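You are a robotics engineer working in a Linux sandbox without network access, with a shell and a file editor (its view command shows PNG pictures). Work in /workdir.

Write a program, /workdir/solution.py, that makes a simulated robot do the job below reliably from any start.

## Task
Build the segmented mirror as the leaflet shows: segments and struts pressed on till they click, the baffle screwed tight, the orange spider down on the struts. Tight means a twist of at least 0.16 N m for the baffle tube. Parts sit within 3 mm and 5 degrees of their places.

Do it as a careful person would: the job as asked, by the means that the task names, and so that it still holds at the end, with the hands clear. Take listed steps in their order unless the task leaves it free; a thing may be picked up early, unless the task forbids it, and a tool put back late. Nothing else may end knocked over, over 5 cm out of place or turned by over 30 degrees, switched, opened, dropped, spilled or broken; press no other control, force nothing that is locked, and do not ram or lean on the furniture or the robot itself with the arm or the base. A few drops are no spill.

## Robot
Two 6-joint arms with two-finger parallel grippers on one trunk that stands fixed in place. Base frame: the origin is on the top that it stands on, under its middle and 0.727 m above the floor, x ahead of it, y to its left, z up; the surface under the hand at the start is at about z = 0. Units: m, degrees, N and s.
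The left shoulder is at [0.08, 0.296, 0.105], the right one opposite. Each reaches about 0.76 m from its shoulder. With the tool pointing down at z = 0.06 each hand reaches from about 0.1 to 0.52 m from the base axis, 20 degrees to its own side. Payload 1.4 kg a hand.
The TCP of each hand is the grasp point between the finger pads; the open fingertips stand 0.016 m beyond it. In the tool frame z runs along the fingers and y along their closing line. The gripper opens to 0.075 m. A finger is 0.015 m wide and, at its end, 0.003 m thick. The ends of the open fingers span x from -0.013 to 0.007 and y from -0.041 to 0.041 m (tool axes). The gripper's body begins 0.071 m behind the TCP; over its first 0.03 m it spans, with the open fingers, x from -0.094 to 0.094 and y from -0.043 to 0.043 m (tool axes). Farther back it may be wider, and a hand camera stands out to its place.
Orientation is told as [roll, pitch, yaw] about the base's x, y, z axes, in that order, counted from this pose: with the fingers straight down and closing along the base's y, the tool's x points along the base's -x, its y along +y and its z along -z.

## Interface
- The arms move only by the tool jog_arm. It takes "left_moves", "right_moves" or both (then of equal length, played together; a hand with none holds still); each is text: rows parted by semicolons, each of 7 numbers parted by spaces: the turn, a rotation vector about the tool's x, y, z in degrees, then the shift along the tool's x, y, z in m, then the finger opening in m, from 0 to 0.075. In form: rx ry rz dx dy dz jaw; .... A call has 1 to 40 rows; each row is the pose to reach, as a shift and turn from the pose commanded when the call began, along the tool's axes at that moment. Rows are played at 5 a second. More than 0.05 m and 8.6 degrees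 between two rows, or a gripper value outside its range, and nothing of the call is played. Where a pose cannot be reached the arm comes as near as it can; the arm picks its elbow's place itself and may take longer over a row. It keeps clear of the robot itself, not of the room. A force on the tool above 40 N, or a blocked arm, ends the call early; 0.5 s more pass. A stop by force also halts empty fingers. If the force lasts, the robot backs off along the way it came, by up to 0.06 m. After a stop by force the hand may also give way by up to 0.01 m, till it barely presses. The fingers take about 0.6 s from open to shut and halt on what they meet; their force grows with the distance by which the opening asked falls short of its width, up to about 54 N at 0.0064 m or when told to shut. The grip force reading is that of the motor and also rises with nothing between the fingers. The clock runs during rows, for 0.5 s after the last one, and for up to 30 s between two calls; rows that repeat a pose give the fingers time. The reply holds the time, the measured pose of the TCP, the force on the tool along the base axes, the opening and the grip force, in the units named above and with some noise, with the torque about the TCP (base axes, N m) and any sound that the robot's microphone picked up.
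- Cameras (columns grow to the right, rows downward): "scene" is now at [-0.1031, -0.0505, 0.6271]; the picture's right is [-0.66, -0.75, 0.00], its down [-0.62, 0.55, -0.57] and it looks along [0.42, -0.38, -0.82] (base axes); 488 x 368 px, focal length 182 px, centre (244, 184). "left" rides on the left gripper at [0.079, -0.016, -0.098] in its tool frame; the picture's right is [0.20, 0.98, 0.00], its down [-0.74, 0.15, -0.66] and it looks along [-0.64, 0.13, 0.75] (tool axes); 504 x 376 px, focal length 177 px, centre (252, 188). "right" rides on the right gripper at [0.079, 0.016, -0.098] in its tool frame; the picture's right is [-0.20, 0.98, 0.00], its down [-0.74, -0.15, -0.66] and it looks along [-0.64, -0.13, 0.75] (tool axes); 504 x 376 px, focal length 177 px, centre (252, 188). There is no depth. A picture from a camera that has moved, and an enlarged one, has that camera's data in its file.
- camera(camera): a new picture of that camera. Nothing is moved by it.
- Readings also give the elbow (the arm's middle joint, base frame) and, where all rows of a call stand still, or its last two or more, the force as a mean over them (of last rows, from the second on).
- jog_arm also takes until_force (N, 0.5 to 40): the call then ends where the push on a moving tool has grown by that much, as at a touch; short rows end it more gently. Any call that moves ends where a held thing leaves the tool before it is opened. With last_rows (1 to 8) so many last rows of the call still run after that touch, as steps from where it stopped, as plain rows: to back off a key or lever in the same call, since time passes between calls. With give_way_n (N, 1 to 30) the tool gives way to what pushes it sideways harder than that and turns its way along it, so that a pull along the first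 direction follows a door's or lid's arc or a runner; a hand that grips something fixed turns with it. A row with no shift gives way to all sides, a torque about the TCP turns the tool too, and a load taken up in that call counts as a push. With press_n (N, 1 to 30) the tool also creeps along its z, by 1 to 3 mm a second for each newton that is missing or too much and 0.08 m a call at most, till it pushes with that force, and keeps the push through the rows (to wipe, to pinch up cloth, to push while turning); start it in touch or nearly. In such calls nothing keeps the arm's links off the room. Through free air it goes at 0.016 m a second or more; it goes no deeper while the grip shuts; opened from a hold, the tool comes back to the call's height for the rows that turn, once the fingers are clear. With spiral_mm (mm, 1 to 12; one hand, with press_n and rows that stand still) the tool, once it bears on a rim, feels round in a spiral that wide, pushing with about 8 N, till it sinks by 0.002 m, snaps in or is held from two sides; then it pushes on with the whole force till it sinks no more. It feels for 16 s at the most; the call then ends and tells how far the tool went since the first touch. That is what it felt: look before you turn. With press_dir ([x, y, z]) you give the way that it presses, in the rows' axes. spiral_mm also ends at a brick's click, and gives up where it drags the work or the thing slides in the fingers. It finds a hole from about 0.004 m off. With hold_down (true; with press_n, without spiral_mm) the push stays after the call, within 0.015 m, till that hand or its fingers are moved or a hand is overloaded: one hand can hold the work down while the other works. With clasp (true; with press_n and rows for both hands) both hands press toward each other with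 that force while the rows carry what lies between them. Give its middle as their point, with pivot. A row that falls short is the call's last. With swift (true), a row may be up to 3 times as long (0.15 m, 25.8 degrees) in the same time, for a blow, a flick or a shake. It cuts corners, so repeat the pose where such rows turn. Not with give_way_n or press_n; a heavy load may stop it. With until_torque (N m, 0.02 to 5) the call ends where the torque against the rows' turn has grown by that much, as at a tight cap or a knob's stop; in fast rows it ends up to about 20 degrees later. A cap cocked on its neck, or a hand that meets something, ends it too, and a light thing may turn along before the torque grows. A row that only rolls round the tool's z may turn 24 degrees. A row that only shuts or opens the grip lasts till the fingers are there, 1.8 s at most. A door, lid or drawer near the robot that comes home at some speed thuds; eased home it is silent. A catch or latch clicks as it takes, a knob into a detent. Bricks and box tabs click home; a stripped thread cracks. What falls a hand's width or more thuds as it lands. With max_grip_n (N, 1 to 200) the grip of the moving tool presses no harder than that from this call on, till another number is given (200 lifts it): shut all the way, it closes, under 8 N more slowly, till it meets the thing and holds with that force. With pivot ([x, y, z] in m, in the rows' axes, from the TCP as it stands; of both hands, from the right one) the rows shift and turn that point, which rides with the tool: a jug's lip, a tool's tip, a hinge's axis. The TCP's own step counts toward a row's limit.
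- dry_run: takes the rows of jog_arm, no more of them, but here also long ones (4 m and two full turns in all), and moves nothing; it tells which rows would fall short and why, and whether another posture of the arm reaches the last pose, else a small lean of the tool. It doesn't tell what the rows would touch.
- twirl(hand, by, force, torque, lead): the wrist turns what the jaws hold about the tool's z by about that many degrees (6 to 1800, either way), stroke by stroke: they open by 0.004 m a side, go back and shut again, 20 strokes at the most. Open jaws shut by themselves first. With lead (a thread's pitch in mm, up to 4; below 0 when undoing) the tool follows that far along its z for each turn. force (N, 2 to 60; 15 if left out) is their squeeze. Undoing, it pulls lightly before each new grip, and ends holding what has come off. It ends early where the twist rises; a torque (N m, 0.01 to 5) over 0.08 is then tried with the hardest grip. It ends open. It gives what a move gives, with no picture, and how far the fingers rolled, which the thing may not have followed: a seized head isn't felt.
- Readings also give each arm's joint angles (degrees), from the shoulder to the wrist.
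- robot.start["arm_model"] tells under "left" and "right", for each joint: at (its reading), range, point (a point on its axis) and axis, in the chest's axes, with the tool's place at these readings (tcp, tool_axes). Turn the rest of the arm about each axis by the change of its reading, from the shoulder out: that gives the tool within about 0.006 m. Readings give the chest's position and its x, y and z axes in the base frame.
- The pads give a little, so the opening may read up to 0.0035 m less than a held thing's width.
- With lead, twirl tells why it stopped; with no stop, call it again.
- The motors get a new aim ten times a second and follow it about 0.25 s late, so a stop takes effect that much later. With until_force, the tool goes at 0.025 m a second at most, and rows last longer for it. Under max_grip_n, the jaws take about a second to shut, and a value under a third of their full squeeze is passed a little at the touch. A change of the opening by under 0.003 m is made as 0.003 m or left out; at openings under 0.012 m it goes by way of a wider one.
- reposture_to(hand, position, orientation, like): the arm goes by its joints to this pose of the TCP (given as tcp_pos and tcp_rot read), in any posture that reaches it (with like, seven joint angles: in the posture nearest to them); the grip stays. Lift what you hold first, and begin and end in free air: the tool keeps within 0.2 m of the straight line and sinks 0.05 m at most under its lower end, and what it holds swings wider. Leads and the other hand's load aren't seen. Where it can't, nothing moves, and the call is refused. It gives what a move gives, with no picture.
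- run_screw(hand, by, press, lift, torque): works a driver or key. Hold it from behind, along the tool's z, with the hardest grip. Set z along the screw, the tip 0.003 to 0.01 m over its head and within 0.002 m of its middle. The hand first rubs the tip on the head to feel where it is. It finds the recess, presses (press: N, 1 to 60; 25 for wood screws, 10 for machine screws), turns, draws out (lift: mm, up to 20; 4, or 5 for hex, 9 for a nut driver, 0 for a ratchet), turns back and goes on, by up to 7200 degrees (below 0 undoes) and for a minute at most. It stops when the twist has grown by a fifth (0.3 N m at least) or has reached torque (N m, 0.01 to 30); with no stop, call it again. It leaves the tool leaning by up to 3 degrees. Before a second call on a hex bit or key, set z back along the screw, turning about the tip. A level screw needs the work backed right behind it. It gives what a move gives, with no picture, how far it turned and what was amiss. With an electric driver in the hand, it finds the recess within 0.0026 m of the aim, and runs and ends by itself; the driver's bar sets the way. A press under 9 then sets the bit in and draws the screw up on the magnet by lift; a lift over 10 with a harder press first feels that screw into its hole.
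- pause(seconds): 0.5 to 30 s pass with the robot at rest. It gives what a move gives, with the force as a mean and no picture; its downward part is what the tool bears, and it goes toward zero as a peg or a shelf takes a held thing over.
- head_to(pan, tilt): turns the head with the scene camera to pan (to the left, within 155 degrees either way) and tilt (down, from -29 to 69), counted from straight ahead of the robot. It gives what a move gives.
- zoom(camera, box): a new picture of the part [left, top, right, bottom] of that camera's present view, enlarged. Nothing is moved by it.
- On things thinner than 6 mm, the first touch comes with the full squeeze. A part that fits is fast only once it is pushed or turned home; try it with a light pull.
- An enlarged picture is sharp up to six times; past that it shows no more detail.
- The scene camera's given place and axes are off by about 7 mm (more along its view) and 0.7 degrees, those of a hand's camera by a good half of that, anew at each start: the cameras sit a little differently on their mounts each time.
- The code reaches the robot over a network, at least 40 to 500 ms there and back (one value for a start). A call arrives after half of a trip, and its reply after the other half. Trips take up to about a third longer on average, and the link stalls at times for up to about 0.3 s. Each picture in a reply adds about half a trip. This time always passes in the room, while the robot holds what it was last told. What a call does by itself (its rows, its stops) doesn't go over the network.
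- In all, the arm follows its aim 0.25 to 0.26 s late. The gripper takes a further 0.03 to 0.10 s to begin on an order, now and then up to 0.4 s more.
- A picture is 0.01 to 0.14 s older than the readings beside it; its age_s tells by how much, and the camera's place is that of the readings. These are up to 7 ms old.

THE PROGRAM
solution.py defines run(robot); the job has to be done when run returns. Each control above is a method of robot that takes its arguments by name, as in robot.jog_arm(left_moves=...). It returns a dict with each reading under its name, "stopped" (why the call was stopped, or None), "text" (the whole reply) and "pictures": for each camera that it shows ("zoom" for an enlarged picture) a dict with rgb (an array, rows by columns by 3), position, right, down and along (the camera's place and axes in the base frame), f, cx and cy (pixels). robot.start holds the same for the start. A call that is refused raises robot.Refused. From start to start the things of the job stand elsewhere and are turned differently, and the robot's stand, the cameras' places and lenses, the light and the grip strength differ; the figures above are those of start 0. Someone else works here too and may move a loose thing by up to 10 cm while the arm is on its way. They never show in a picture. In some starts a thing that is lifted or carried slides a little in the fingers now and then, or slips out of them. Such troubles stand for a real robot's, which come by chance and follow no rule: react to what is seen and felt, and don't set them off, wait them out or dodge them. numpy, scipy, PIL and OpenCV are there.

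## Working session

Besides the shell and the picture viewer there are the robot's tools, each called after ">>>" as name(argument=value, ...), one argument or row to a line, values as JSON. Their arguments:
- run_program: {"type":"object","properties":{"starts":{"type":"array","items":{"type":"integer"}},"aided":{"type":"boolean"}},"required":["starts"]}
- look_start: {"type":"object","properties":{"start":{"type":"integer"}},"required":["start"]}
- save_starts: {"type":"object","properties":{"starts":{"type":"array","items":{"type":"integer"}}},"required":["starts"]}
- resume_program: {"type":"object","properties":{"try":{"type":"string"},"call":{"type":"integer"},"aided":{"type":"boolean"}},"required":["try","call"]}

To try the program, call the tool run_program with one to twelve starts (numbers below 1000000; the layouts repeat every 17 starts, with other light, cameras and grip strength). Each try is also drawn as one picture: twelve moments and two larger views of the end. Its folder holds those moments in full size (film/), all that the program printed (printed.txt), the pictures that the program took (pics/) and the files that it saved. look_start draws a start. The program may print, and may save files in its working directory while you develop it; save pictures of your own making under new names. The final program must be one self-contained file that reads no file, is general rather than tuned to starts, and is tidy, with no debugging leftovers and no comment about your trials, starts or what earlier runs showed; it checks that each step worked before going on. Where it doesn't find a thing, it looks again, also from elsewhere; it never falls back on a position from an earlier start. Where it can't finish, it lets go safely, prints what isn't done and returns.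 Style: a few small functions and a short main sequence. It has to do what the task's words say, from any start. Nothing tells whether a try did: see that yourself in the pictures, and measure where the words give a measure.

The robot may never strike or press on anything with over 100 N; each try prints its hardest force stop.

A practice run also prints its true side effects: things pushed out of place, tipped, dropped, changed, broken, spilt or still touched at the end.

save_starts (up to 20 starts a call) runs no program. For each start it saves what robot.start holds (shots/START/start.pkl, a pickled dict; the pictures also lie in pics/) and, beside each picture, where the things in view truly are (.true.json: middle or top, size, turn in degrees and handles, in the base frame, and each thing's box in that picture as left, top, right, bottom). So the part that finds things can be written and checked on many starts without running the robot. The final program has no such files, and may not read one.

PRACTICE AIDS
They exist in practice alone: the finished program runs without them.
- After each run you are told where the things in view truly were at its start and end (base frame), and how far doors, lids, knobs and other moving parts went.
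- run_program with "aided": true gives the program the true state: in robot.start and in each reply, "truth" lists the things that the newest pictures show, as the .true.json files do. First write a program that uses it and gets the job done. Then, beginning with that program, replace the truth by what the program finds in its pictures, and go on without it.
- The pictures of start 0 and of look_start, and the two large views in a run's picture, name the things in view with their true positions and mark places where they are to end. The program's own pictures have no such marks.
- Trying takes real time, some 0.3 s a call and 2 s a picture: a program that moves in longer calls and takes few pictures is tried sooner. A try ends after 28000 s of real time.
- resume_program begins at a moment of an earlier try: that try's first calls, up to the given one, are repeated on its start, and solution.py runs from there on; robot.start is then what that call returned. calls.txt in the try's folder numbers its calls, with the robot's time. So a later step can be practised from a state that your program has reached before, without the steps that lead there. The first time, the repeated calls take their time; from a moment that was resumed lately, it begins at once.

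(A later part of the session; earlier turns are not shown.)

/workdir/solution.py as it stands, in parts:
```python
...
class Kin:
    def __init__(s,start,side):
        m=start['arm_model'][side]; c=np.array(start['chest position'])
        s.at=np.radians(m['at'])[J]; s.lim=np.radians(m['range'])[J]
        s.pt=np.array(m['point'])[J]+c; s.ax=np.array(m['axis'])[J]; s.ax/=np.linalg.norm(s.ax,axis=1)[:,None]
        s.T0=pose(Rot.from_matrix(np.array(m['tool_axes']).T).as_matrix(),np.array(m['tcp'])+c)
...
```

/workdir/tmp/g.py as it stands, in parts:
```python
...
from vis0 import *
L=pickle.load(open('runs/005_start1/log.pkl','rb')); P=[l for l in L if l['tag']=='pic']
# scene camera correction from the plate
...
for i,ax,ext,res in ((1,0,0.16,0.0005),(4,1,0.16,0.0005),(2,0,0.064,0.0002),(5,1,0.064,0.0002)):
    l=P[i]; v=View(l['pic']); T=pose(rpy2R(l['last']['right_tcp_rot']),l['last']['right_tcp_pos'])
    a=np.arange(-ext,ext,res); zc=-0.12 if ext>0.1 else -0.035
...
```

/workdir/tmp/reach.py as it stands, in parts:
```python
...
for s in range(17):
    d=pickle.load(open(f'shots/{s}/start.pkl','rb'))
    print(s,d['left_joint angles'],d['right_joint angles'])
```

View /workdir/tmp/a.png

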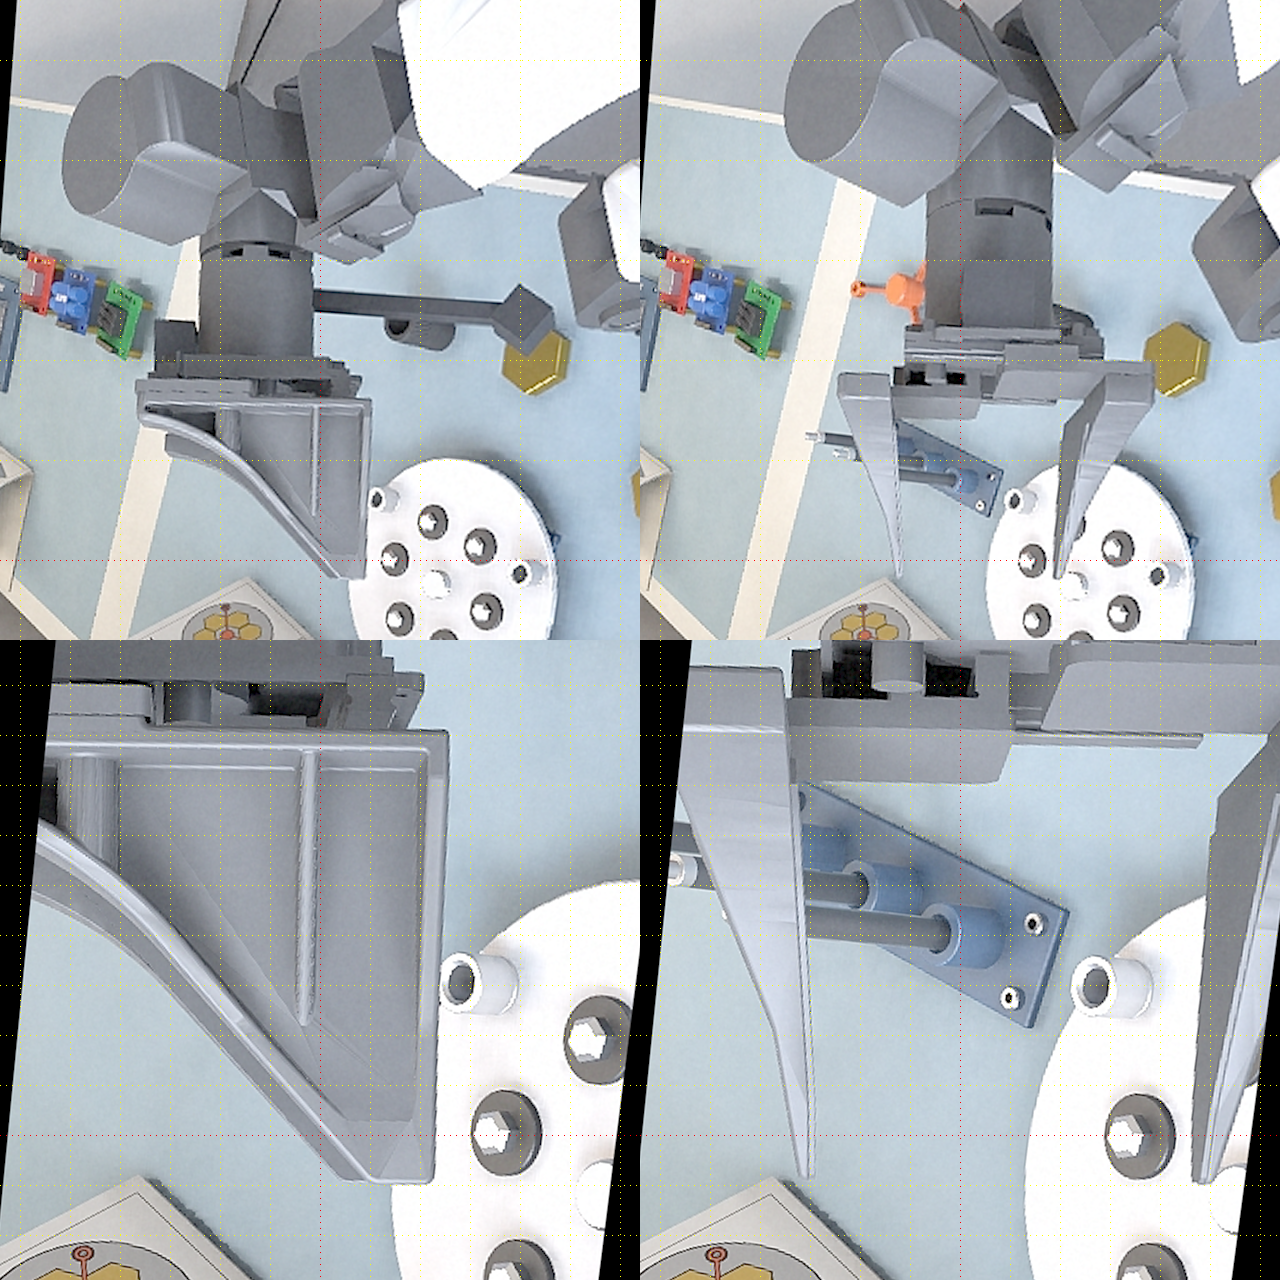

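View /workdir/tmp/b.png

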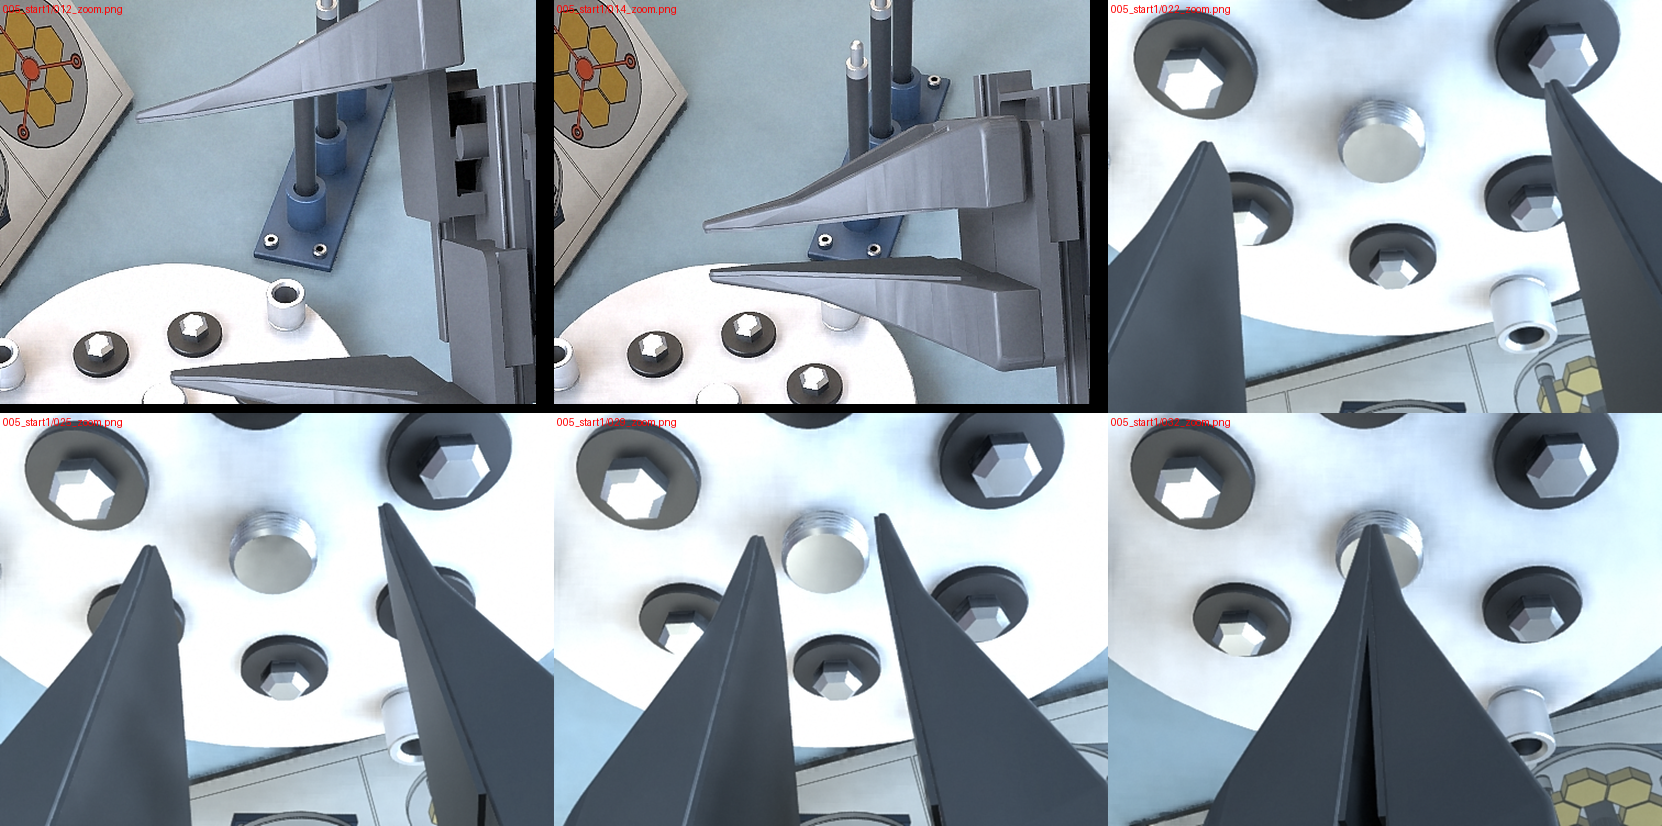

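```bash
cd /workdir
cat > dev/a_geom.py <<'E'
"""Builds the segmented mirror with the arm that stands nearest to its backplate.

Every part is found in pictures by fitting its outline, is measured again in the fingers,
and is then set on its place as the hand camera sees it. Lengths are in metres.
"""
import itertools
from dataclasses import dataclass

import cv2
import numpy as np
from scipy import ndimage
from scipy.optimize import least_squares
from scipy.spatial import ConvexHull
from scipy.spatial.transform import Rotation

DEG = np.pi / 180
UP = np.array([0.0, 0.0, 1.0])
inv = np.linalg.inv
norm = np.linalg.norm


# ---------------------------------------------------------------- poses

def pose(shift=(0, 0, 0), turn=(0, 0, 0)):
    """A 4x4 pose from a shift and a rotation vector."""
    T = np.eye(4)
    T[:3, :3] = cv2.Rodrigues(np.array(turn, float))[0]
    T[:3, 3] = shift
    return T


def upright(place, yaw=0.0):
    return pose(place, (0, 0, yaw))


def raised(T, height):
    return pose((0, 0, height)) @ T


def turn_of(T):
    return Rotation.from_matrix(T[..., :3, :3]).as_rotvec()


def yaw_of(T):
    return np.arctan2(T[1, 0], T[0, 0])


def tilt_of(T):
    return np.arccos(np.clip(T[2, 2], -1, 1))


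def bearing(v):
    return np.arctan2(v[1], v[0])


def polar(radius, angle, z=0.0):
    return np.array([radius * np.cos(angle), radius * np.sin(angle), z])


def wrapped(angle, period=2 * np.pi):
    return (angle + period / 2) % period - period / 2


def apply(T, points):
    return np.asarray(points) @ T[:3, :3].T + T[:3, 3]


def apart(A, B):
    """The level distance between two poses."""
    return norm(A[:2, 3] - B[:2, 3])


# ---------------------------------------------------------------- shapes

class Solid:
    """A convex piece of a thing. Its colour tells how its outline shows; None only hides."""

    def __init__(self, corners, colour=None):
        self.corners, self.colour = np.array(corners, float), colour
        self.planes = np.unique(ConvexHull(self.corners).equations.round(7), axis=0)

    def depth(self, origin, rays):
        """How far along each ray the solid begins; infinite where it is missed."""
        slope = rays @ self.planes[:, :3].T
        reach = -(self.planes[:, :3] @ origin + self.planes[:, 3]) / (slope + 1e-12)
        enter = np.where(slope < 0, reach, 0).max(1)
        return np.where(enter < np.where(slope >= 0, reach, np.inf).min(1), enter, np.inf)


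def lathe(profile, colour=None, at=(0, 0, 0), sides=24, phase=0.0):
    """A solid round a vertical axis, from (radius, height) pairs."""
    angles = phase + np.arange(sides) * 2 * np.pi / sides
    return Solid([polar(r, a, z) + at for r, z in profile for a in angles], colour)


def rod(radius, bottom, top, colour=None, **more):
    return lathe([(radius, bottom), (radius, top)], colour, **more)


def block(xs, ys, zs, colour=None, yaw=0.0):
    return Solid(apply(upright((0, 0, 0), yaw), list(itertools.product(xs, ys, zs))), colour)
E
cat > dev/c_vision.py <<'E'
from a_geom import *  #dev


# ---------------------------------------------------------------- fitting shapes to pictures

class View:
    """A picture with its camera's pose, and the bodies (pose, solids) that may hide things."""

    def __init__(self, picture, camera, bodies=()):
        self.rgb = np.asarray(picture["rgb"], np.float32)
        self.f, self.centre = picture["f"], np.array([picture["cx"], picture["cy"]]) - 0.5
        self.camera, self.bodies = camera, list(bodies)
        red, green, blue = cv2.split(cv2.GaussianBlur(self.rgb, (0, 0), 0.7))
        self.cues = {"dark": -np.maximum(np.maximum(red, green), blue) / 128,
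                     "white": red / 128,
                     "gold": 2 * (red - blue) / (red + blue + 60),
                     "orange": 3 * (red - np.maximum(green, blue)) / (red + green + 60)}

    def pixels(self, points):
        local = (np.asarray(points) - self.camera[:3, 3]) @ self.camera[:3, :3]
        return self.f * local[..., :2] / np.maximum(local[..., 2:], 1e-3) + self.centre

    def rays(self, pixels):
        flat = (pixels - self.centre) / self.f
        return np.c_[flat, np.ones(len(flat))] @ self.camera[:3, :3].T

    def inside(self, pixels, margin=0):
        size = np.array(self.rgb.shape[1::-1]) - 1
        return ((pixels >= margin) & (pixels <= size - margin)).all(-1)

    def cue(self, colour, pixels):
        return ndimage.map_coordinates(self.cues[colour], [pixels[..., 1], pixels[..., 0]],
                                       order=1, mode="nearest")

    def first_hit(self, pixels, bodies):
        """For each pixel the nearest solid of these bodies (or None), and its depth."""
        rays = self.rays(pixels)
        hit, depth = np.full(len(rays), None), np.full(len(rays), np.inf)
        for T, solids in bodies:
            origin, local = apply(inv(T), self.camera[:3, 3]), rays @ T[:3, :3]
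            for solid in solids:
                d = solid.depth(origin, local)
                hit[d < depth], depth = solid, np.minimum(depth, d)
        return hit, depth


def told_camera(picture):
    T = np.eye(4)
    axes = np.array([picture["right"], picture["down"], picture["along"]]).T
    T[:3, :3], T[:3, 3] = Rotation.from_matrix(axes).as_matrix(), picture["position"]
    return T


def silhouette(view, T, solid, spacing):
    """Evenly spaced points of a solid's outline, with their outward directions in the picture."""
    world = apply(T, solid.corners)
    if ((world - view.camera[:3, 3]) @ view.camera[:3, 2]).min() < 0.005:
        return np.zeros((0, 3)), np.zeros((0, 2))
    flat = view.pixels(world)
    loop = cv2.convexHull(flat.astype(np.float32), returnPoints=False)[:, 0]
    loop = np.r_[loop, loop[0]]
    sides = np.diff(flat[loop], axis=0)
    run = np.r_[0, np.cumsum(norm(sides, axis=1) + 1e-9)]
    marks = np.linspace(0, run[-1], int(np.clip(run[-1] / spacing, 12, 200)), endpoint=False)
    side = np.searchsorted(run, marks, "right") - 1
    share = ((marks - run[side]) / np.diff(run)[side])[:, None]
    points = solid.corners[loop[side]] * (1 - share) + solid.corners[loop[side + 1]] * share
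    return points, sides[side][:, ::-1] * (1, -1) / np.diff(run)[side, None]


def outline(view, T, solids, spacing=4, margin=2.0):
    """The part of a thing's outline that should show: points, outward directions, colours."""
    pieces = [(s, *silhouette(view, T, s, spacing)) for s in solids if s.colour]
    owner = np.concatenate([np.full(len(p), s) for s, p, _ in pieces])
    points, out = np.vstack([p[1] for p in pieces]), np.vstack([p[2] for p in pieces])
    world = apply(T, points)
    keep = view.inside(view.pixels(world), 3)
    owner, points, out, world = owner[keep], points[keep], out[keep], world[keep]
    pixels, bodies = view.pixels(world), [(T, solids), *view.bodies]
    within, _ = view.first_hit(pixels - out * min(margin, 1.0), bodies)
    beyond, depth = view.first_hit(pixels + out * margin, bodies)
    own_depth = (world - view.camera[:3, 3]) @ view.camera[:3, 2]
    colour = np.array([s.colour for s in owner], object)
    behind = np.array([s.colour if s else "" for s in beyond], object)
    keep = (within == owner) & (depth > own_depth - 0.006) & (behind != colour)
    return points[keep], out[keep], colour[keep]


def profiles(view, colours, pixels):
    """The colour cue of each outline point at its own pixels (first axis: the points)."""
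    values = np.zeros(pixels.shape[:-1])
    for colour in set(colours):
        values[colours == colour] = view.cue(colour, pixels[colours == colour])
    return values


def edges(view, pixels, out, colours, reach):
    """How far out from each pixel its colour ends, and whether such an edge is there."""
    steps = np.arange(-reach - 1.5, reach + 1.6, 0.5)
    values = profiles(view, colours, pixels[:, None] + steps[:, None] * out[:, None])
    drop = values[:, :-4] - values[:, 4:]
    best = (drop * (1 - 0.4 * (steps[2:-2] / (reach + 0.5)) ** 2)).argmax(1)
    rows = np.arange(len(best))
    best = np.clip(best, 1, drop.shape[1] - 2)
    a, b, c = (drop[rows, best + k] for k in (-1, 0, 1))
    finer = np.clip(0.5 * (c - a) / np.maximum(2 * b - a - c, 1e-6), -1, 1)
    return steps[2:-2][best] + 0.5 * finer, (b > 0.06) & (b >= np.maximum(a, c) - 0.01)


@dataclass
class Fit:
    pose: np.ndarray
    share: float    # of the outline that should show, the part that lies on an edge
    count: int      # outline points that lie on an edge


def fit(views, guess, solids, spread, reach=0.004):
    """Move a thing from a guess until its outline lies on the edges in the views.

    spread tells how far it may be off, in its own axes: three shifts, then three turns.
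    """
    x, spread = np.zeros(6), np.array(spread, float)
    moved = lambda y: guess @ pose(y[:3] * spread[:3], y[3:] * spread[3:])
    for narrowing in (1, 0.7, 0.45, 0.25, 0.1, 0):
        slopes, gaps, scales, expected = [], [], [], 0
        for view in views:
            T = moved(x)
            span = max(2.0, narrowing * reach * view.f / norm(T[:3, 3] - view.camera[:3, 3]))
            points, out, colours = outline(view, T, solids)
            pixels = view.pixels(apply(T, points))
            gap, found = edges(view, pixels, out, colours, span)
            nudged = [view.pixels(apply(moved(x + 0.01 * e), points)) for e in np.eye(6)]
            slopes.append(((np.array(nudged) - pixels) * out).sum(2).T[found] / 0.01)
            gaps.append(gap[found])
            scales.append(np.full(found.sum(), span / 3))
            expected += len(points)
        slope, gap, scale = np.vstack(slopes), np.concatenate(gaps), np.concatenate(scales)
        step = np.zeros(6)
        for _ in range(6):
            weight = 0.5 / (1 + ((gap - slope @ step) / scale) ** 2) ** 2
            step = np.linalg.solve(slope.T * weight @ slope + np.eye(6), slope.T * weight @ gap - x)
        x += step
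    count = int((abs(gap - slope @ step) < 1.2).sum())
    return Fit(moved(x), count / max(expected, 1), count)


def slide(view, guess, solids, span, step, yaws=(0,), band=0.003):
    """The level shift and turn from a guess at which a thing's colours match best, and how well."""
    grid = np.arange(-span, span + 1e-9, step)
    shifts = np.array([(x, y, 0) for x in grid for y in grid])
    band = max(1.5, band * view.f / norm(guess[:3, 3] - view.camera[:3, 3]))
    best = (-np.inf, guess)
    for yaw in yaws:
        T = guess @ upright((0, 0, 0), yaw)
        points, out, colours = outline(view, T, solids, spacing=max(3, band))
        if len(points) < 8:
            continue
        pixels = view.pixels(apply(T, points)[:, None] + shifts)
        drop = (profiles(view, colours, pixels - band * out[:, None])
                - profiles(view, colours, pixels + band * out[:, None]))
        scores = np.tanh(drop / 0.4).mean(0)
        if scores.max() > best[0]:
            best = (scores.max(), pose(shifts[scores.argmax()]) @ T)
    return best
E
cat > dev/dbg.py <<'E'
import json, pickle, glob
from c_vision import *
def loadpic(fn,camera=None):
    p=json.load(open(fn.replace('.png','.json'))); p['rgb']=cv2.imread(fn)[...,::-1].copy(); return View(p,told_camera(p) if camera is None else camera)
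def draw(v,bodies,sc=2,crop=None,all=False):
    im=cv2.resize(v.rgb.astype('u1'),None,fx=sc,fy=sc,interpolation=cv2.INTER_CUBIC)
    for k,(T,S) in enumerate(bodies):
        P=np.vstack([silhouette(v,T,s,4)[0] for s in S]) if all else outline(v,T,S)[0]
        for u in v.pixels(apply(T,P)):
            if np.all(np.abs(u)<3000): cv2.circle(im,tuple(np.round(((u+.5)*sc-.5)*16).astype(int)),14,[(255,0,0),(0,255,0),(255,0,255),(0,255,255)][k%4],-1,cv2.LINE_AA,4)
    return im
def sheet(ims,fn='tmp/a.png',cols=2):
    h=max(i.shape[0] for i in ims); w=max(i.shape[1] for i in ims); rows=(len(ims)+cols-1)//cols
    W=np.zeros((h*rows,w*cols,3),'u1')
    for k,i in enumerate(ims): W[k//cols*h:k//cols*h+i.shape[0],k%cols*w:k%cols*w+i.shape[1]]=i
    cv2.imwrite(fn,W[...,::-1])
def fmt(T): return f"{np.round(T[:3,3]*1e3,1)} {np.round(Rotation.from_matrix(T[:3,:3]).as_euler('xyz',degrees=True),2)}"
E
cat > dev/b_parts.py <<'E'
from a_geom import *  #dev


# ---------------------------------------------------------------- the kit

PLATE_TOP = 0.020
PAD_TOP, PEG_TOP, STUB_TOP, SOCKET_TOP = 0.004, 0.013, 0.012, 0.020
PEGS = [upright(polar(0.052, a * DEG, PAD_TOP), a * DEG) for a in range(30, 390, 60)]
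SOCKETS = [upright(polar(0.090, a * DEG)) for a in (0, 120, 240)]
PLATE = [rod(0.1048, -0.008, -0.0005, "white", sides=48), rod(0.010, 0, STUB_TOP)]
for place in (peg[:3, 3] * (1, 1, 0) for peg in PEGS):
    PLATE += [rod(0.0148, 0, 0.0036, "dark", at=place), rod(0.008, 0, PEG_TOP, at=place, sides=6)]
for place in (socket[:3, 3] for socket in SOCKETS):
    PLATE += [rod(0.010, 0, 0.0183, at=place), rod(0.0063, 0.0184, 0.0185, "dark", at=place)]

SEGMENT = [lathe([(0.02887, 0), (0.02887, 0.0152), (0.028, 0.016)], "gold", sides=6, phase=30 * DEG)]
BAFFLE = [lathe([(0.017, 0), (0.017, 0.055), (0.016, 0.056)], "dark")]
STRUT = [rod(0.006, 0, 0.108, "dark"), rod(0.006, 0.108, 0.114), rod(0.003, 0.114, 0.128)]
SPIDER = [lathe([(0.013, 0), (0.013, 0.027), (0.012, 0.028)], "orange")]
for angle in (0, 120 * DEG, 240 * DEG):
    SPIDER += [block((0.012, 0.083), (-0.002, 0.002), (0, 0.008), "orange", angle),
               rod(0.009, 0, 0.008, "orange", at=polar(0.09, angle))]
E
cat > tmp/t.py <<'E'
import sys; sys.path.insert(0,'dev')
from dbg import *; from b_parts import *
import time
R='runs/002_start1/pics/'
v6,v7,v8=[loadpic(R+f'00{i}_zoom.png') for i in (6,7,8)]
t=time.time()
f=fit([v6],upright((0.34,-0.182,0.017),45.4*DEG),PLATE,[.01]*3+[.02]*3); print(fmt(f.pose),f.share,f.count,time.time()-t)
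segs=[((0.282,-0.052),-124),((0.219,0.014),-151),((0.149,-0.048),2)]
B=[]
for p,y in segs:
    s,T=slide(v8,upright((*p,0),y*DEG),SEGMENT,0.016,0.002); g=fit([v8],T,SEGMENT,[.01,.01,.01,.01,.01,.1]); print(s,fmt(g.pose),g.share,g.count,'| in plate',fmt(inv(f.pose)@g.pose)); B.append((g.pose,SEGMENT))
B7=[]
s,T=slide(v7,upright((0.429,-0.556,0)),SPIDER,0.04,0.002,np.arange(0,120,4)*DEG); g=fit([v7],T,SPIDER,[.01,.01,.003,.01,.01,.1]); print(s,fmt(g.pose),g.share,g.count); B7.append((g.pose,SPIDER))
for p in [(0.442,-0.329),(0.477,-0.364),(0.513,-0.4)]:
    s,T=slide(v7,upright((*p,0.002)),STRUT,0.016,0.002);g=fit([v7],T,STRUT,[.01,.01,.003,.01,.01,.1]); print(s,fmt(g.pose),g.share,g.count); B7.append((g.pose,STRUT))
sheet([draw(v6,[(f.pose,PLATE)],1.7,all=True),draw(v7,B7,1.7,all=True),draw(v8,B,1.7),draw(v6,[(f.pose,PLATE)],1.7)])
E
python3 tmp/t.py
```

```text
[ 340.  -182.1   17.3] [ 0.48 -0.08 45.49] 0.9633251833740831 394 0.03909897804260254
0.908396834047574 [281.7 -51.1  -9.9] [-1.30e-01 -1.10e-01 -1.24e+02] 0.9294117647058824 79 | in plate [ 52.5 133.1 -28.4] [   0.33   -0.27 -169.49]
0.953592604368255 [219.9  14.9 -11.7] [-9.0000e-02 -3.0000e-02 -1.5022e+02] 1.0 92 | in plate [ 56.2 223.5 -31. ] [4.0000e-01 3.0000e-02 1.6429e+02]
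0.7748075070108166 [145.5 -48.   -0.9] [ 0.04 -0.03  2.41] 0.8210526315789474 78 | in plate [-40.7 232.5 -20.1] [ -0.36  -0.31 -43.08]
0.9419985608549586 [ 4.429e+02 -5.340e+02  2.000e-01] [ 1.000e-01 -4.000e-02  8.453e+01] 0.6067415730337079 108
0.6765088199940802 [ 456.6 -333.3    1.8] [-0.03  0.03 -0.62] 0.796875 51
0.4683879213907592 [ 485.2 -348.4    2.1] [ 0.09 -0.06  0.23] 0.5846153846153846 38
0.8206272644161338 [ 529.1 -404.9    1.7] [-0.04  0.03  0.22] 0.8923076923076924 58
```

View /workdir/tmp/a.png

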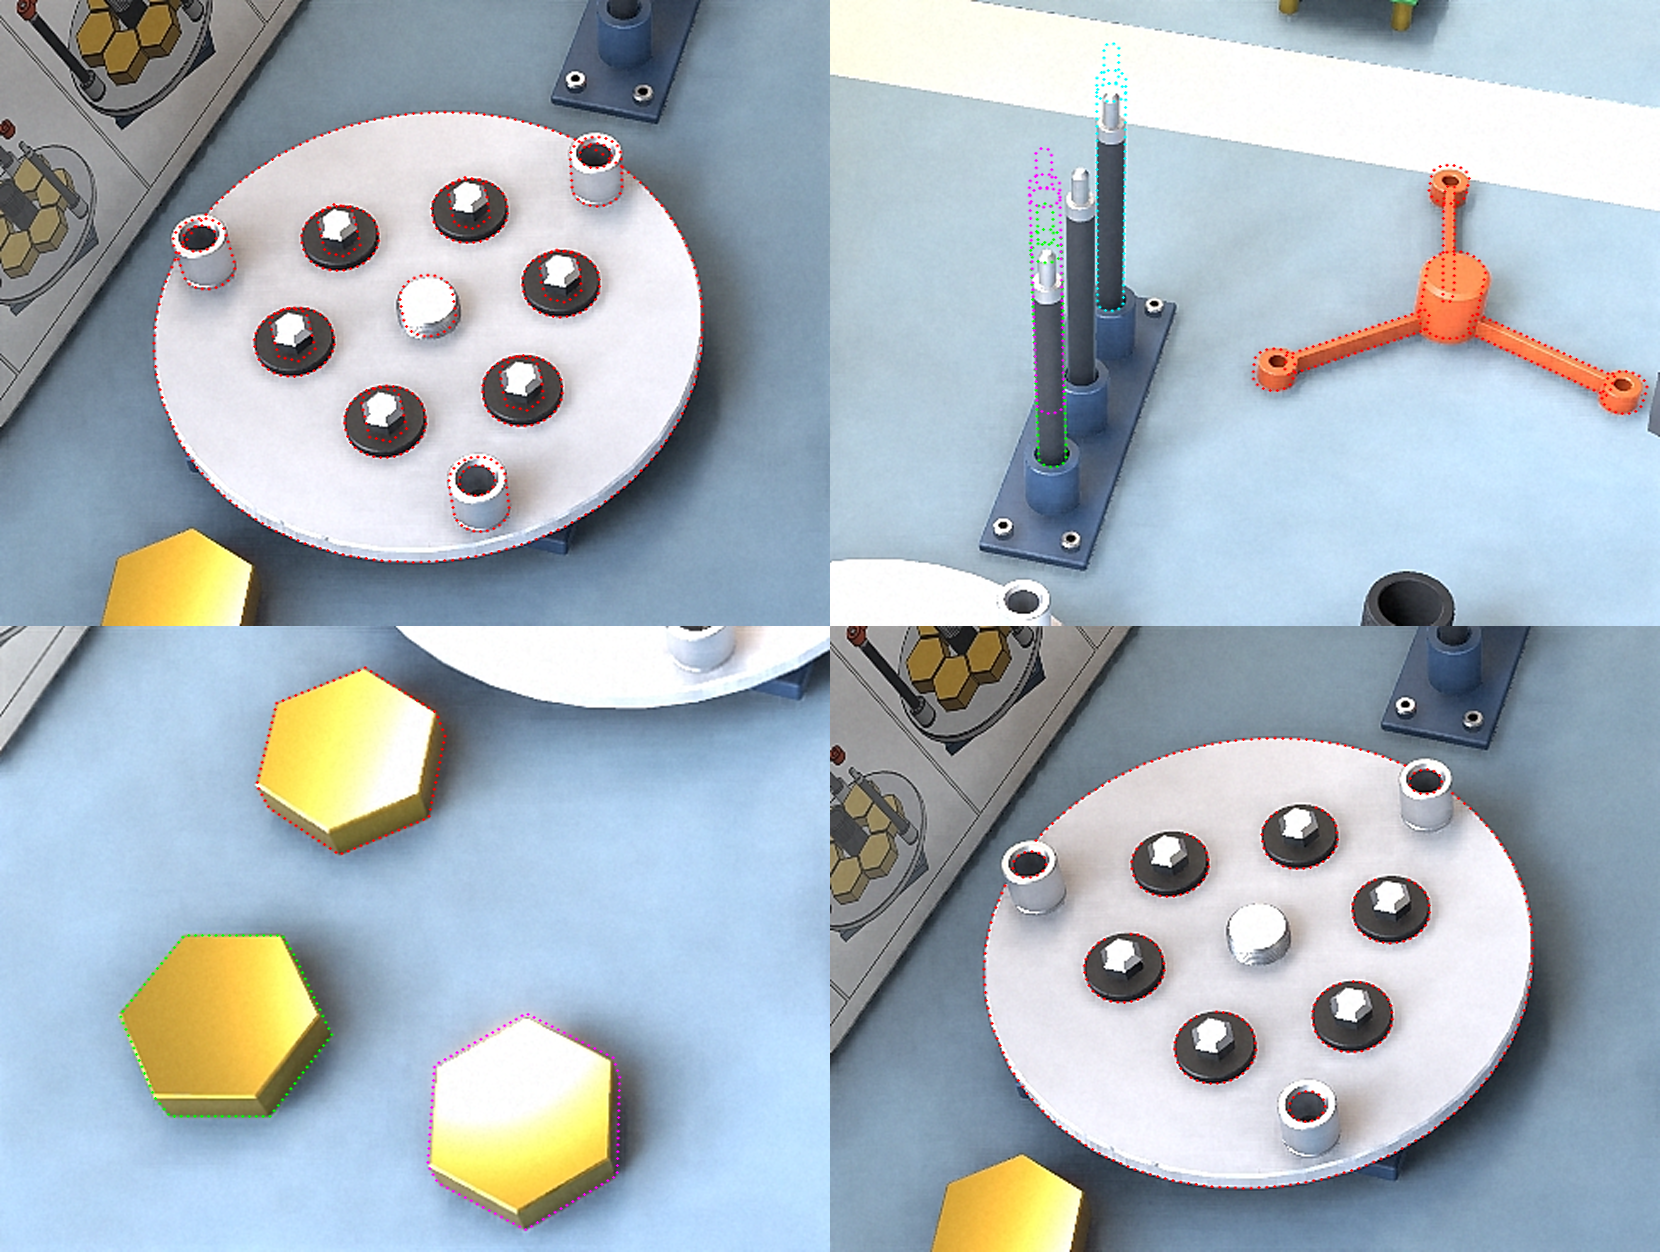

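```bash
cd /workdir; cat > dev/fingerba.py <<'E'
import sys; sys.path.insert(0,'dev')
from dbg import *
DOWN=np.diag([-1.,1,-1])
def rd(r,side):
    T=np.eye(4); T[:3,:3]=Rotation.from_euler('xyz',r[side+'_tcp_rot'],degrees=True).as_matrix()@DOWN; T[:3,3]=r[side+'_tcp_pos']; return T
g0=dict(xa=-0.007,e0=0.0,t0=0.003,zk=-0.014,tk=0.0085,tr=0.026,si=0.04,sx=1.0,sp=0.0)
def corners(g,w):
    out=[]
    for s in (1,-1):
        lv=[]
        for z,t in ((0.016,g['t0']),(g['zk'],g['tk']),(-0.06,g['tr'])):
            d=0.016-z
            lv.append([(x,s*(w/2+y),z) for x in (0.007+g['sp']*d,g['xa']-g['sx']*d) for y in (g['e0']+g['si']*d,t)])
        out+=[np.array(lv[0]+lv[1]),np.array(lv[1]+lv[2])]
    return out
def fingers(g,w): return [Solid(c,'dark') for c in corners(g,w)]
obs=[]
L=pickle.load(open('runs/005_start1/log.pkl','rb'))
M0=None
for l in L:
    if l['tag']=='pic' and l['cam']=='right':
        M=inv(rd(l['last'],'right'))@told_camera(l['pic']); M0=M if M0 is None else M0
        obs.append([0,l['pic'],l['last']['right_gripper_width']])
Ms=[M0]
for s in range(17):
    d=pickle.load(open(f'shots/{s}/start.pkl','rb'))
    for side in ('left','right'):
        Ms.append(inv(rd(d,side))@told_camera(d['pictures'][side])); obs.append([len(Ms)-1,d['pictures'][side],0.075])
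print('told mounts',np.mean([m[:3,3] for m in Ms[2::2]],0),np.std([m[:3,3] for m in Ms[2::2]],0),np.std([turn_of(inv(Ms[2])@m) for m in Ms[2::2]],0)/DEG)
def coarse(v,w):
    best=[]
    for dz in (-0.008,-0.004,0,0.004,0.008):
        best.append(slide(v,pose((0,0,dz)),fingers(g0,w),0.012,0.0015))
    return max(best,key=lambda b:b[0])
D=[None]*len(Ms); good=[]
for o in obs:
    v=View(o[1],Ms[o[0]]); o.append(v)
    if D[o[0]] is None:
        s,T=coarse(v,o[2]); f=fit([v],T,fingers(g0,o[2]),[.004]*3+[.007]*3,0.003); D[o[0]]=f.pose
        print(o[0],round(s,2),fmt(f.pose),round(f.share,2))
        if f.share>0.6 or o[0]==0: good.append(o[0])
obs=[o for o in obs if o[0] in good]; g=dict(g0); keys=list(g)
X={i:np.r_[D[i][:3,3],turn_of(D[i])] for i in good}
for it in range(4):
    data=[]
    for i,p,w,v in obs:
        S=fingers(g,w); T=pose(X[i][:3],X[i][3:]); P,out,col=outline(v,T,S,spacing=5)
        u=v.pixels(apply(T,P)); gap,ok=edges(v,u,out,col,(6 if it==0 else 3) if v.f>200 else (3 if it==0 else 2))
        P,out,m=P[ok],out[ok],(u+gap[:,None]*out)[ok]
        C=np.vstack(corners(g,w)); W=np.zeros((len(P),len(C)))
        for k,pt in enumerate(P):   # weights on the two corners of its edge
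            best=(1e9,)
            for b in range(4):
                for a1,a2 in itertools.combinations(range(8*b,8*b+8),2):
                    e=C[a2]-C[a1]; t=np.clip((pt-C[a1])@e/(e@e),0,1); dd=norm(C[a1]+t*e-pt)
                    if dd<best[0]: best=(dd,a1,a2,t)
            W[k,best[1]]=1-best[3]; W[k,best[2]]+=best[3]
        data.append((i,w,v,W,out,m))
    def res(x):
        gg=dict(zip(keys,x[:len(keys)])); Y=x[len(keys):].reshape(-1,6); r=[]
        for i,w,v,W,out,m in data:
            y=Y[good.index(i)]; r.append(((v.pixels(apply(pose(y[:3],y[3:]),W@np.vstack(corners(gg,w))))-m)*out).sum(1))
        r=np.concatenate(r); r=np.sign(r)*np.sqrt(np.log1p((r/0.5)**2))
        return np.r_[r,(Y/np.array([.004]*3+[.004]*3)).ravel()*3]
    r=least_squares(res,np.r_[[g[k] for k in keys],np.ravel([X[i] for i in good])],x_scale='jac',max_nfev=8)
    g=dict(zip(keys,r.x[:len(keys)])); Y=r.x[len(keys):].reshape(-1,6); X=dict(zip(good,Y))
    print({k:round(float(x),5) for k,x in g.items()},np.median(abs(r.fun)))
print('mean',Y.mean(0)*1e3,'sd',Y.std(0)*1e3,'start1',Y[0]*1e3)
sheet([draw(v,[(pose(X[i][:3],X[i][3:]),fingers(g,w))],1.5) for i,p,w,v in (obs[0],obs[1],obs[5],obs[9])])
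E
time python3 dev/fingerba.py
```

```text
told mounts [ 0.07853223  0.0162675  -0.09891762] [0.00049861 0.00028095 0.00059766] [0.04068151 0.07255401 0.04427968]
0 0.61 [ 4.  -0.8 -7.6] [ 0.14 -0.08 -0.13] 0.44
1 0.59 [ 2.9  0.6 -1.1] [-0.12  0.05  0.08] 0.53
2 0.58 [  2.6   0.8 -10.2] [-0.23 -0.11  0.03] 0.47
3 0.45 [-2.4  3.1 -4.5] [-0.23 -0.05  0.21] 0.5
4 0.6 [ 4.2 -0.6 -7.9] [ 0.1  -0.05 -0.06] 0.46
5 0.55 [-6.4 -0.9  7. ] [ 0.19 -0.12 -0.09] 0.35
6 0.51 [-0.8 -0.8 -6.5] [ 0.04 -0.01 -0.04] 0.36
7 0.55 [-1.   1.4 -1.4] [-0.19 -0.11  0.1 ] 0.5
8 0.61 [-2.   0.2 -4.3] [ 0.07 -0.06 -0.07] 0.47
9 0.61 [ 3.3  1.9 -7.5] [-0.08 -0.07  0.05] 0.49
10 0.61 [-3.2  1.2 -0.2] [-0.17 -0.07  0.07] 0.44
11 0.58 [ 0.2  0.7 -9.2] [-0.15 -0.11  0.13] 0.36
12 0.34 [ 0.  -3.1 -3.6] [ 0.2  -0.11 -0.14] 0.33
13 0.53 [-1.8 -0.2 -1.7] [-0.1  -0.11  0.07] 0.51
14 0.57 [ 2.2 -4.2 -8.4] [ 0.11 -0.11 -0.14] 0.36
15 0.6 [-3.9  3.3 -2.6] [-0.02 -0.17  0.11] 0.42
16 0.58 [-1.7 -2.2 -1. ] [ 0.05 -0.02 -0.03] 0.49
17 0.47 [ 1.1 -2.  -5. ] [-0.18 -0.11  0.02] 0.46
18 0.61 [-5.  -2.1  0.7] [ 0.23 -0.04 -0.01] 0.45
19 0.64 [ 2.9 -4.2 -7.6] [-0.28 -0.15  0.19] 0.46
20 0.58 [ 1.6 -1.8 -1.1] [ 0.18 -0.13 -0.03] 0.58
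21 0.63 [ 5.8 -3.9 -7.5] [-0.29 -0.08  0.09] 0.41
22 0.55 [-2.1  5.  -9.6] [ 0.04 -0.04 -0.08] 0.47
23 0.49 [-1.1  2.9 -0.7] [-0.22 -0.09  0.13] 0.48
24 0.52 [ 1.1 -1.3 -4.5] [ 0.22 -0.12 -0.13] 0.46
25 0.5 [-3.8 -2.2 -3.4] [-0.48 -0.03  0.13] 0.45
26 0.55 [ 3.8  0.8 -7.5] [0.12 0.01 0.04] 0.35
27 0.71 [ 0.4 -5.4 -3.3] [-0.14 -0.05  0.04] 0.44
28 0.71 [-1.1 -2.2 -3.5] [-0.04  0.16 -0.07] 0.51
29 0.56 [-3.5  1.7 -1.8] [-0.22 -0.15  0.07] 0.5
30 0.56 [-0.6  0.1 -8.1] [ 0.07 -0.24 -0.13] 0.47
31 0.49 [-2.4  5.7 -6.3] [ 0.01 -0.16  0.02] 0.37
32 0.58 [ 1.7 -4.2 -2.7] [ 0.12 -0.13 -0.04] 0.5
33 0.48 [ 0.3 -0.5 -4.8] [-0.19 -0.06  0.02] 0.49
34 0.59 [-3.1  0.6 -2. ] [ 0.1  -0.19 -0.14] 0.49
{'xa': -0.00531, 'e0': -0.00017, 't0': 0.0027, 'zk': -0.01358, 'tk': 0.00764, 'tr': 0.02554, 'si': 0.03884, 'sx': 0.86078, 'sp': 0.03983} 0.9085982604441378
{'xa': -0.00558, 'e0': -0.00019, 't0': 0.00285, 'zk': -0.01311, 'tk': 0.00749, 'tr': 0.02565, 'si': 0.04128, 'sx': 0.84632, 'sp': 0.04223} 0.6604292814790149
{'xa': -0.00558, 'e0': -0.00022, 't0': 0.00294, 'zk': -0.01259, 'tk': 0.00737, 'tr': 0.02567, 'si': 0.04224, 'sx': 0.84509, 'sp': 0.04175} 0.6192463392315963
{'xa': -0.00545, 'e0': -0.00027, 't0': 0.00298, 'zk': -0.01238, 'tk': 0.00726, 'tr': 0.02563, 'si': 0.04322, 'sx': 0.84643, 'sp': 0.04337} 0.608432575728798
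mean [ 2.54012244 -1.1458483  -7.73662653  4.04979167 -0.95176411 -2.19374901] sd [0. 0. 0. 0. 0. 0.] start1 [ 2.54012244 -1.1458483  -7.73662653  4.04979167 -0.95176411 -2.19374901]Traceback (most recent call last):
  File "/workdir/dev/fingerba.py", line 69, in <module>
    sheet([draw(v,[(pose(X[i][:3],X[i][3:]),fingers(g,w))],1.5) for i,p,w,v in (obs[0],obs[1],obs[5],obs[9])])
                                                                                                     ~~~^^^
IndexError: list index out of range

real	0m6.615s
user	0m6.863s
sys	0m0.471s
```

View /workdir/tmp/a.png

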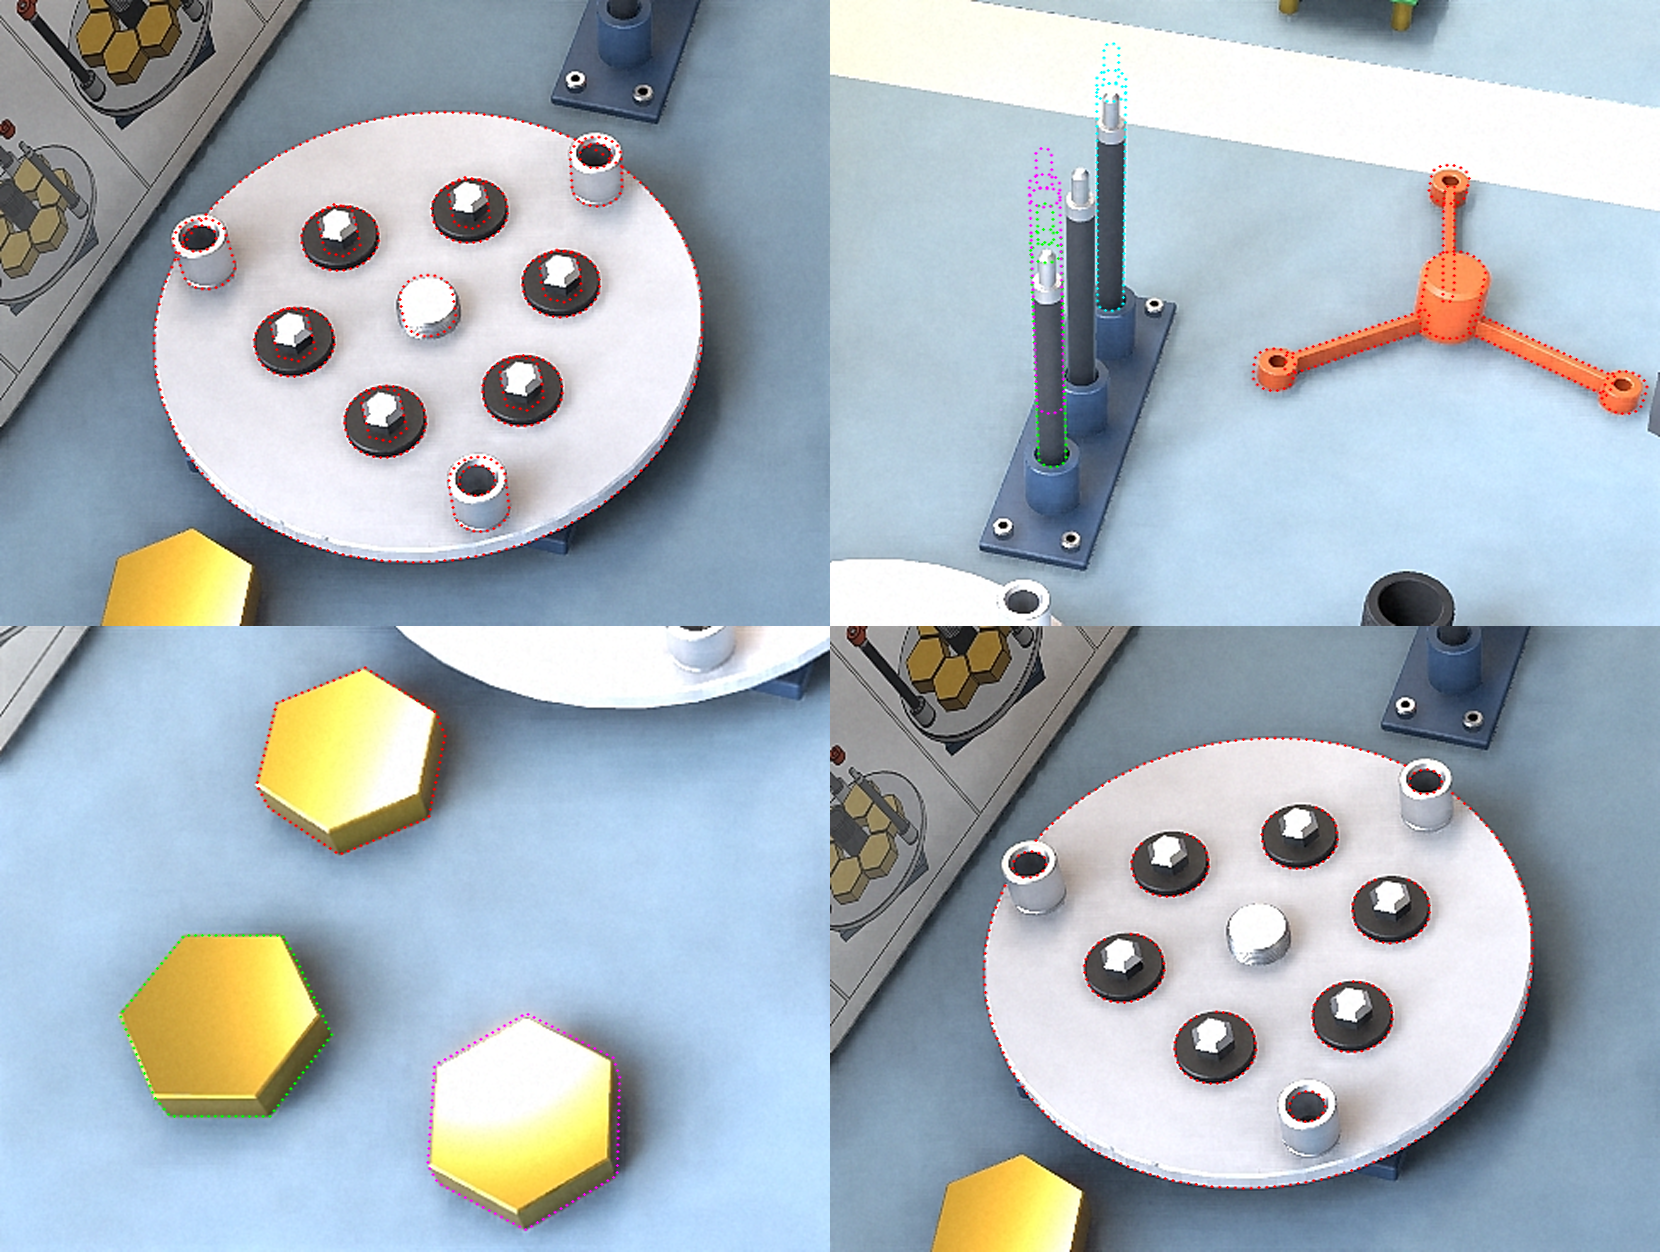

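```bash
cd /workdir; sed -i "s/^g0=dict.*/g0=dict(xa=-0.0055,e0=-0.0002,t0=0.003,zk=-0.0125,tk=0.0073,tr=0.0256,si=0.043,sx=0.846,sp=0.043)/; s/f.share>0.6/f.share>0.5/; s/^        print(o\[0\],round.*/        print(o[0],round(f.share,2),end='; ')/" dev/fingerba.py; rm tmp/a.png; time python3 dev/fingerba.py
```

```text
told mounts [ 0.07853223  0.0162675  -0.09891762] [0.00049861 0.00028095 0.00059766] [0.04068151 0.07255401 0.04427968]
0 0.62; 1 0.7; 2 0.31; 3 0.63; 4 0.59; 5 0.65; 6 0.65; 7 0.63; 8 0.62; 9 0.62; 10 0.69; 11 0.68; 12 0.24; 13 0.65; 14 0.6; 15 0.7; 16 0.63; 17 0.64; 18 0.65; 19 0.63; 20 0.67; 21 0.66; 22 0.58; 23 0.65; 24 0.66; 25 0.64; 26 0.3; 27 0.67; 28 0.65; 29 0.7; 30 0.56; 31 0.69; 32 0.69; 33 0.69; 34 0.66; {'xa': -0.00517, 'e0': -0.00023, 't0': 0.00282, 'zk': -0.01179, 'tk': 0.00718, 'tr': 0.0258, 'si': 0.043, 'sx': 0.86244, 'sp': 0.03369} 0.4770766767055198
{'xa': -0.0052, 'e0': -0.00021, 't0': 0.00286, 'zk': -0.01149, 'tk': 0.00715, 'tr': 0.02592, 'si': 0.04334, 'sx': 0.86258, 'sp': 0.03202} 0.431930854856611
{'xa': -0.00528, 'e0': -0.00018, 't0': 0.00283, 'zk': -0.01124, 'tk': 0.00704, 'tr': 0.02593, 'si': 0.04284, 'sx': 0.86031, 'sp': 0.03093} 0.4234730973901501
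{'xa': -0.00529, 'e0': -0.0002, 't0': 0.00285, 'zk': -0.01108, 'tk': 0.00695, 'tr': 0.02589, 'si': 0.04297, 'sx': 0.85976, 'sp': 0.03113} 0.4124439957627797
mean [-2.03109286 -0.37482346 -2.43039258 -0.62842337 -0.27598611  0.12425165] sd [3.0080464  2.61481134 3.98569221 1.7871699  0.65180106 0.83852401] start1 [ 2.71674217 -1.15179073 -7.55294811  1.815975   -1.74963688 -2.81405598]
real	0m32.275s
user	0m37.710s
sys	0m0.544s
```

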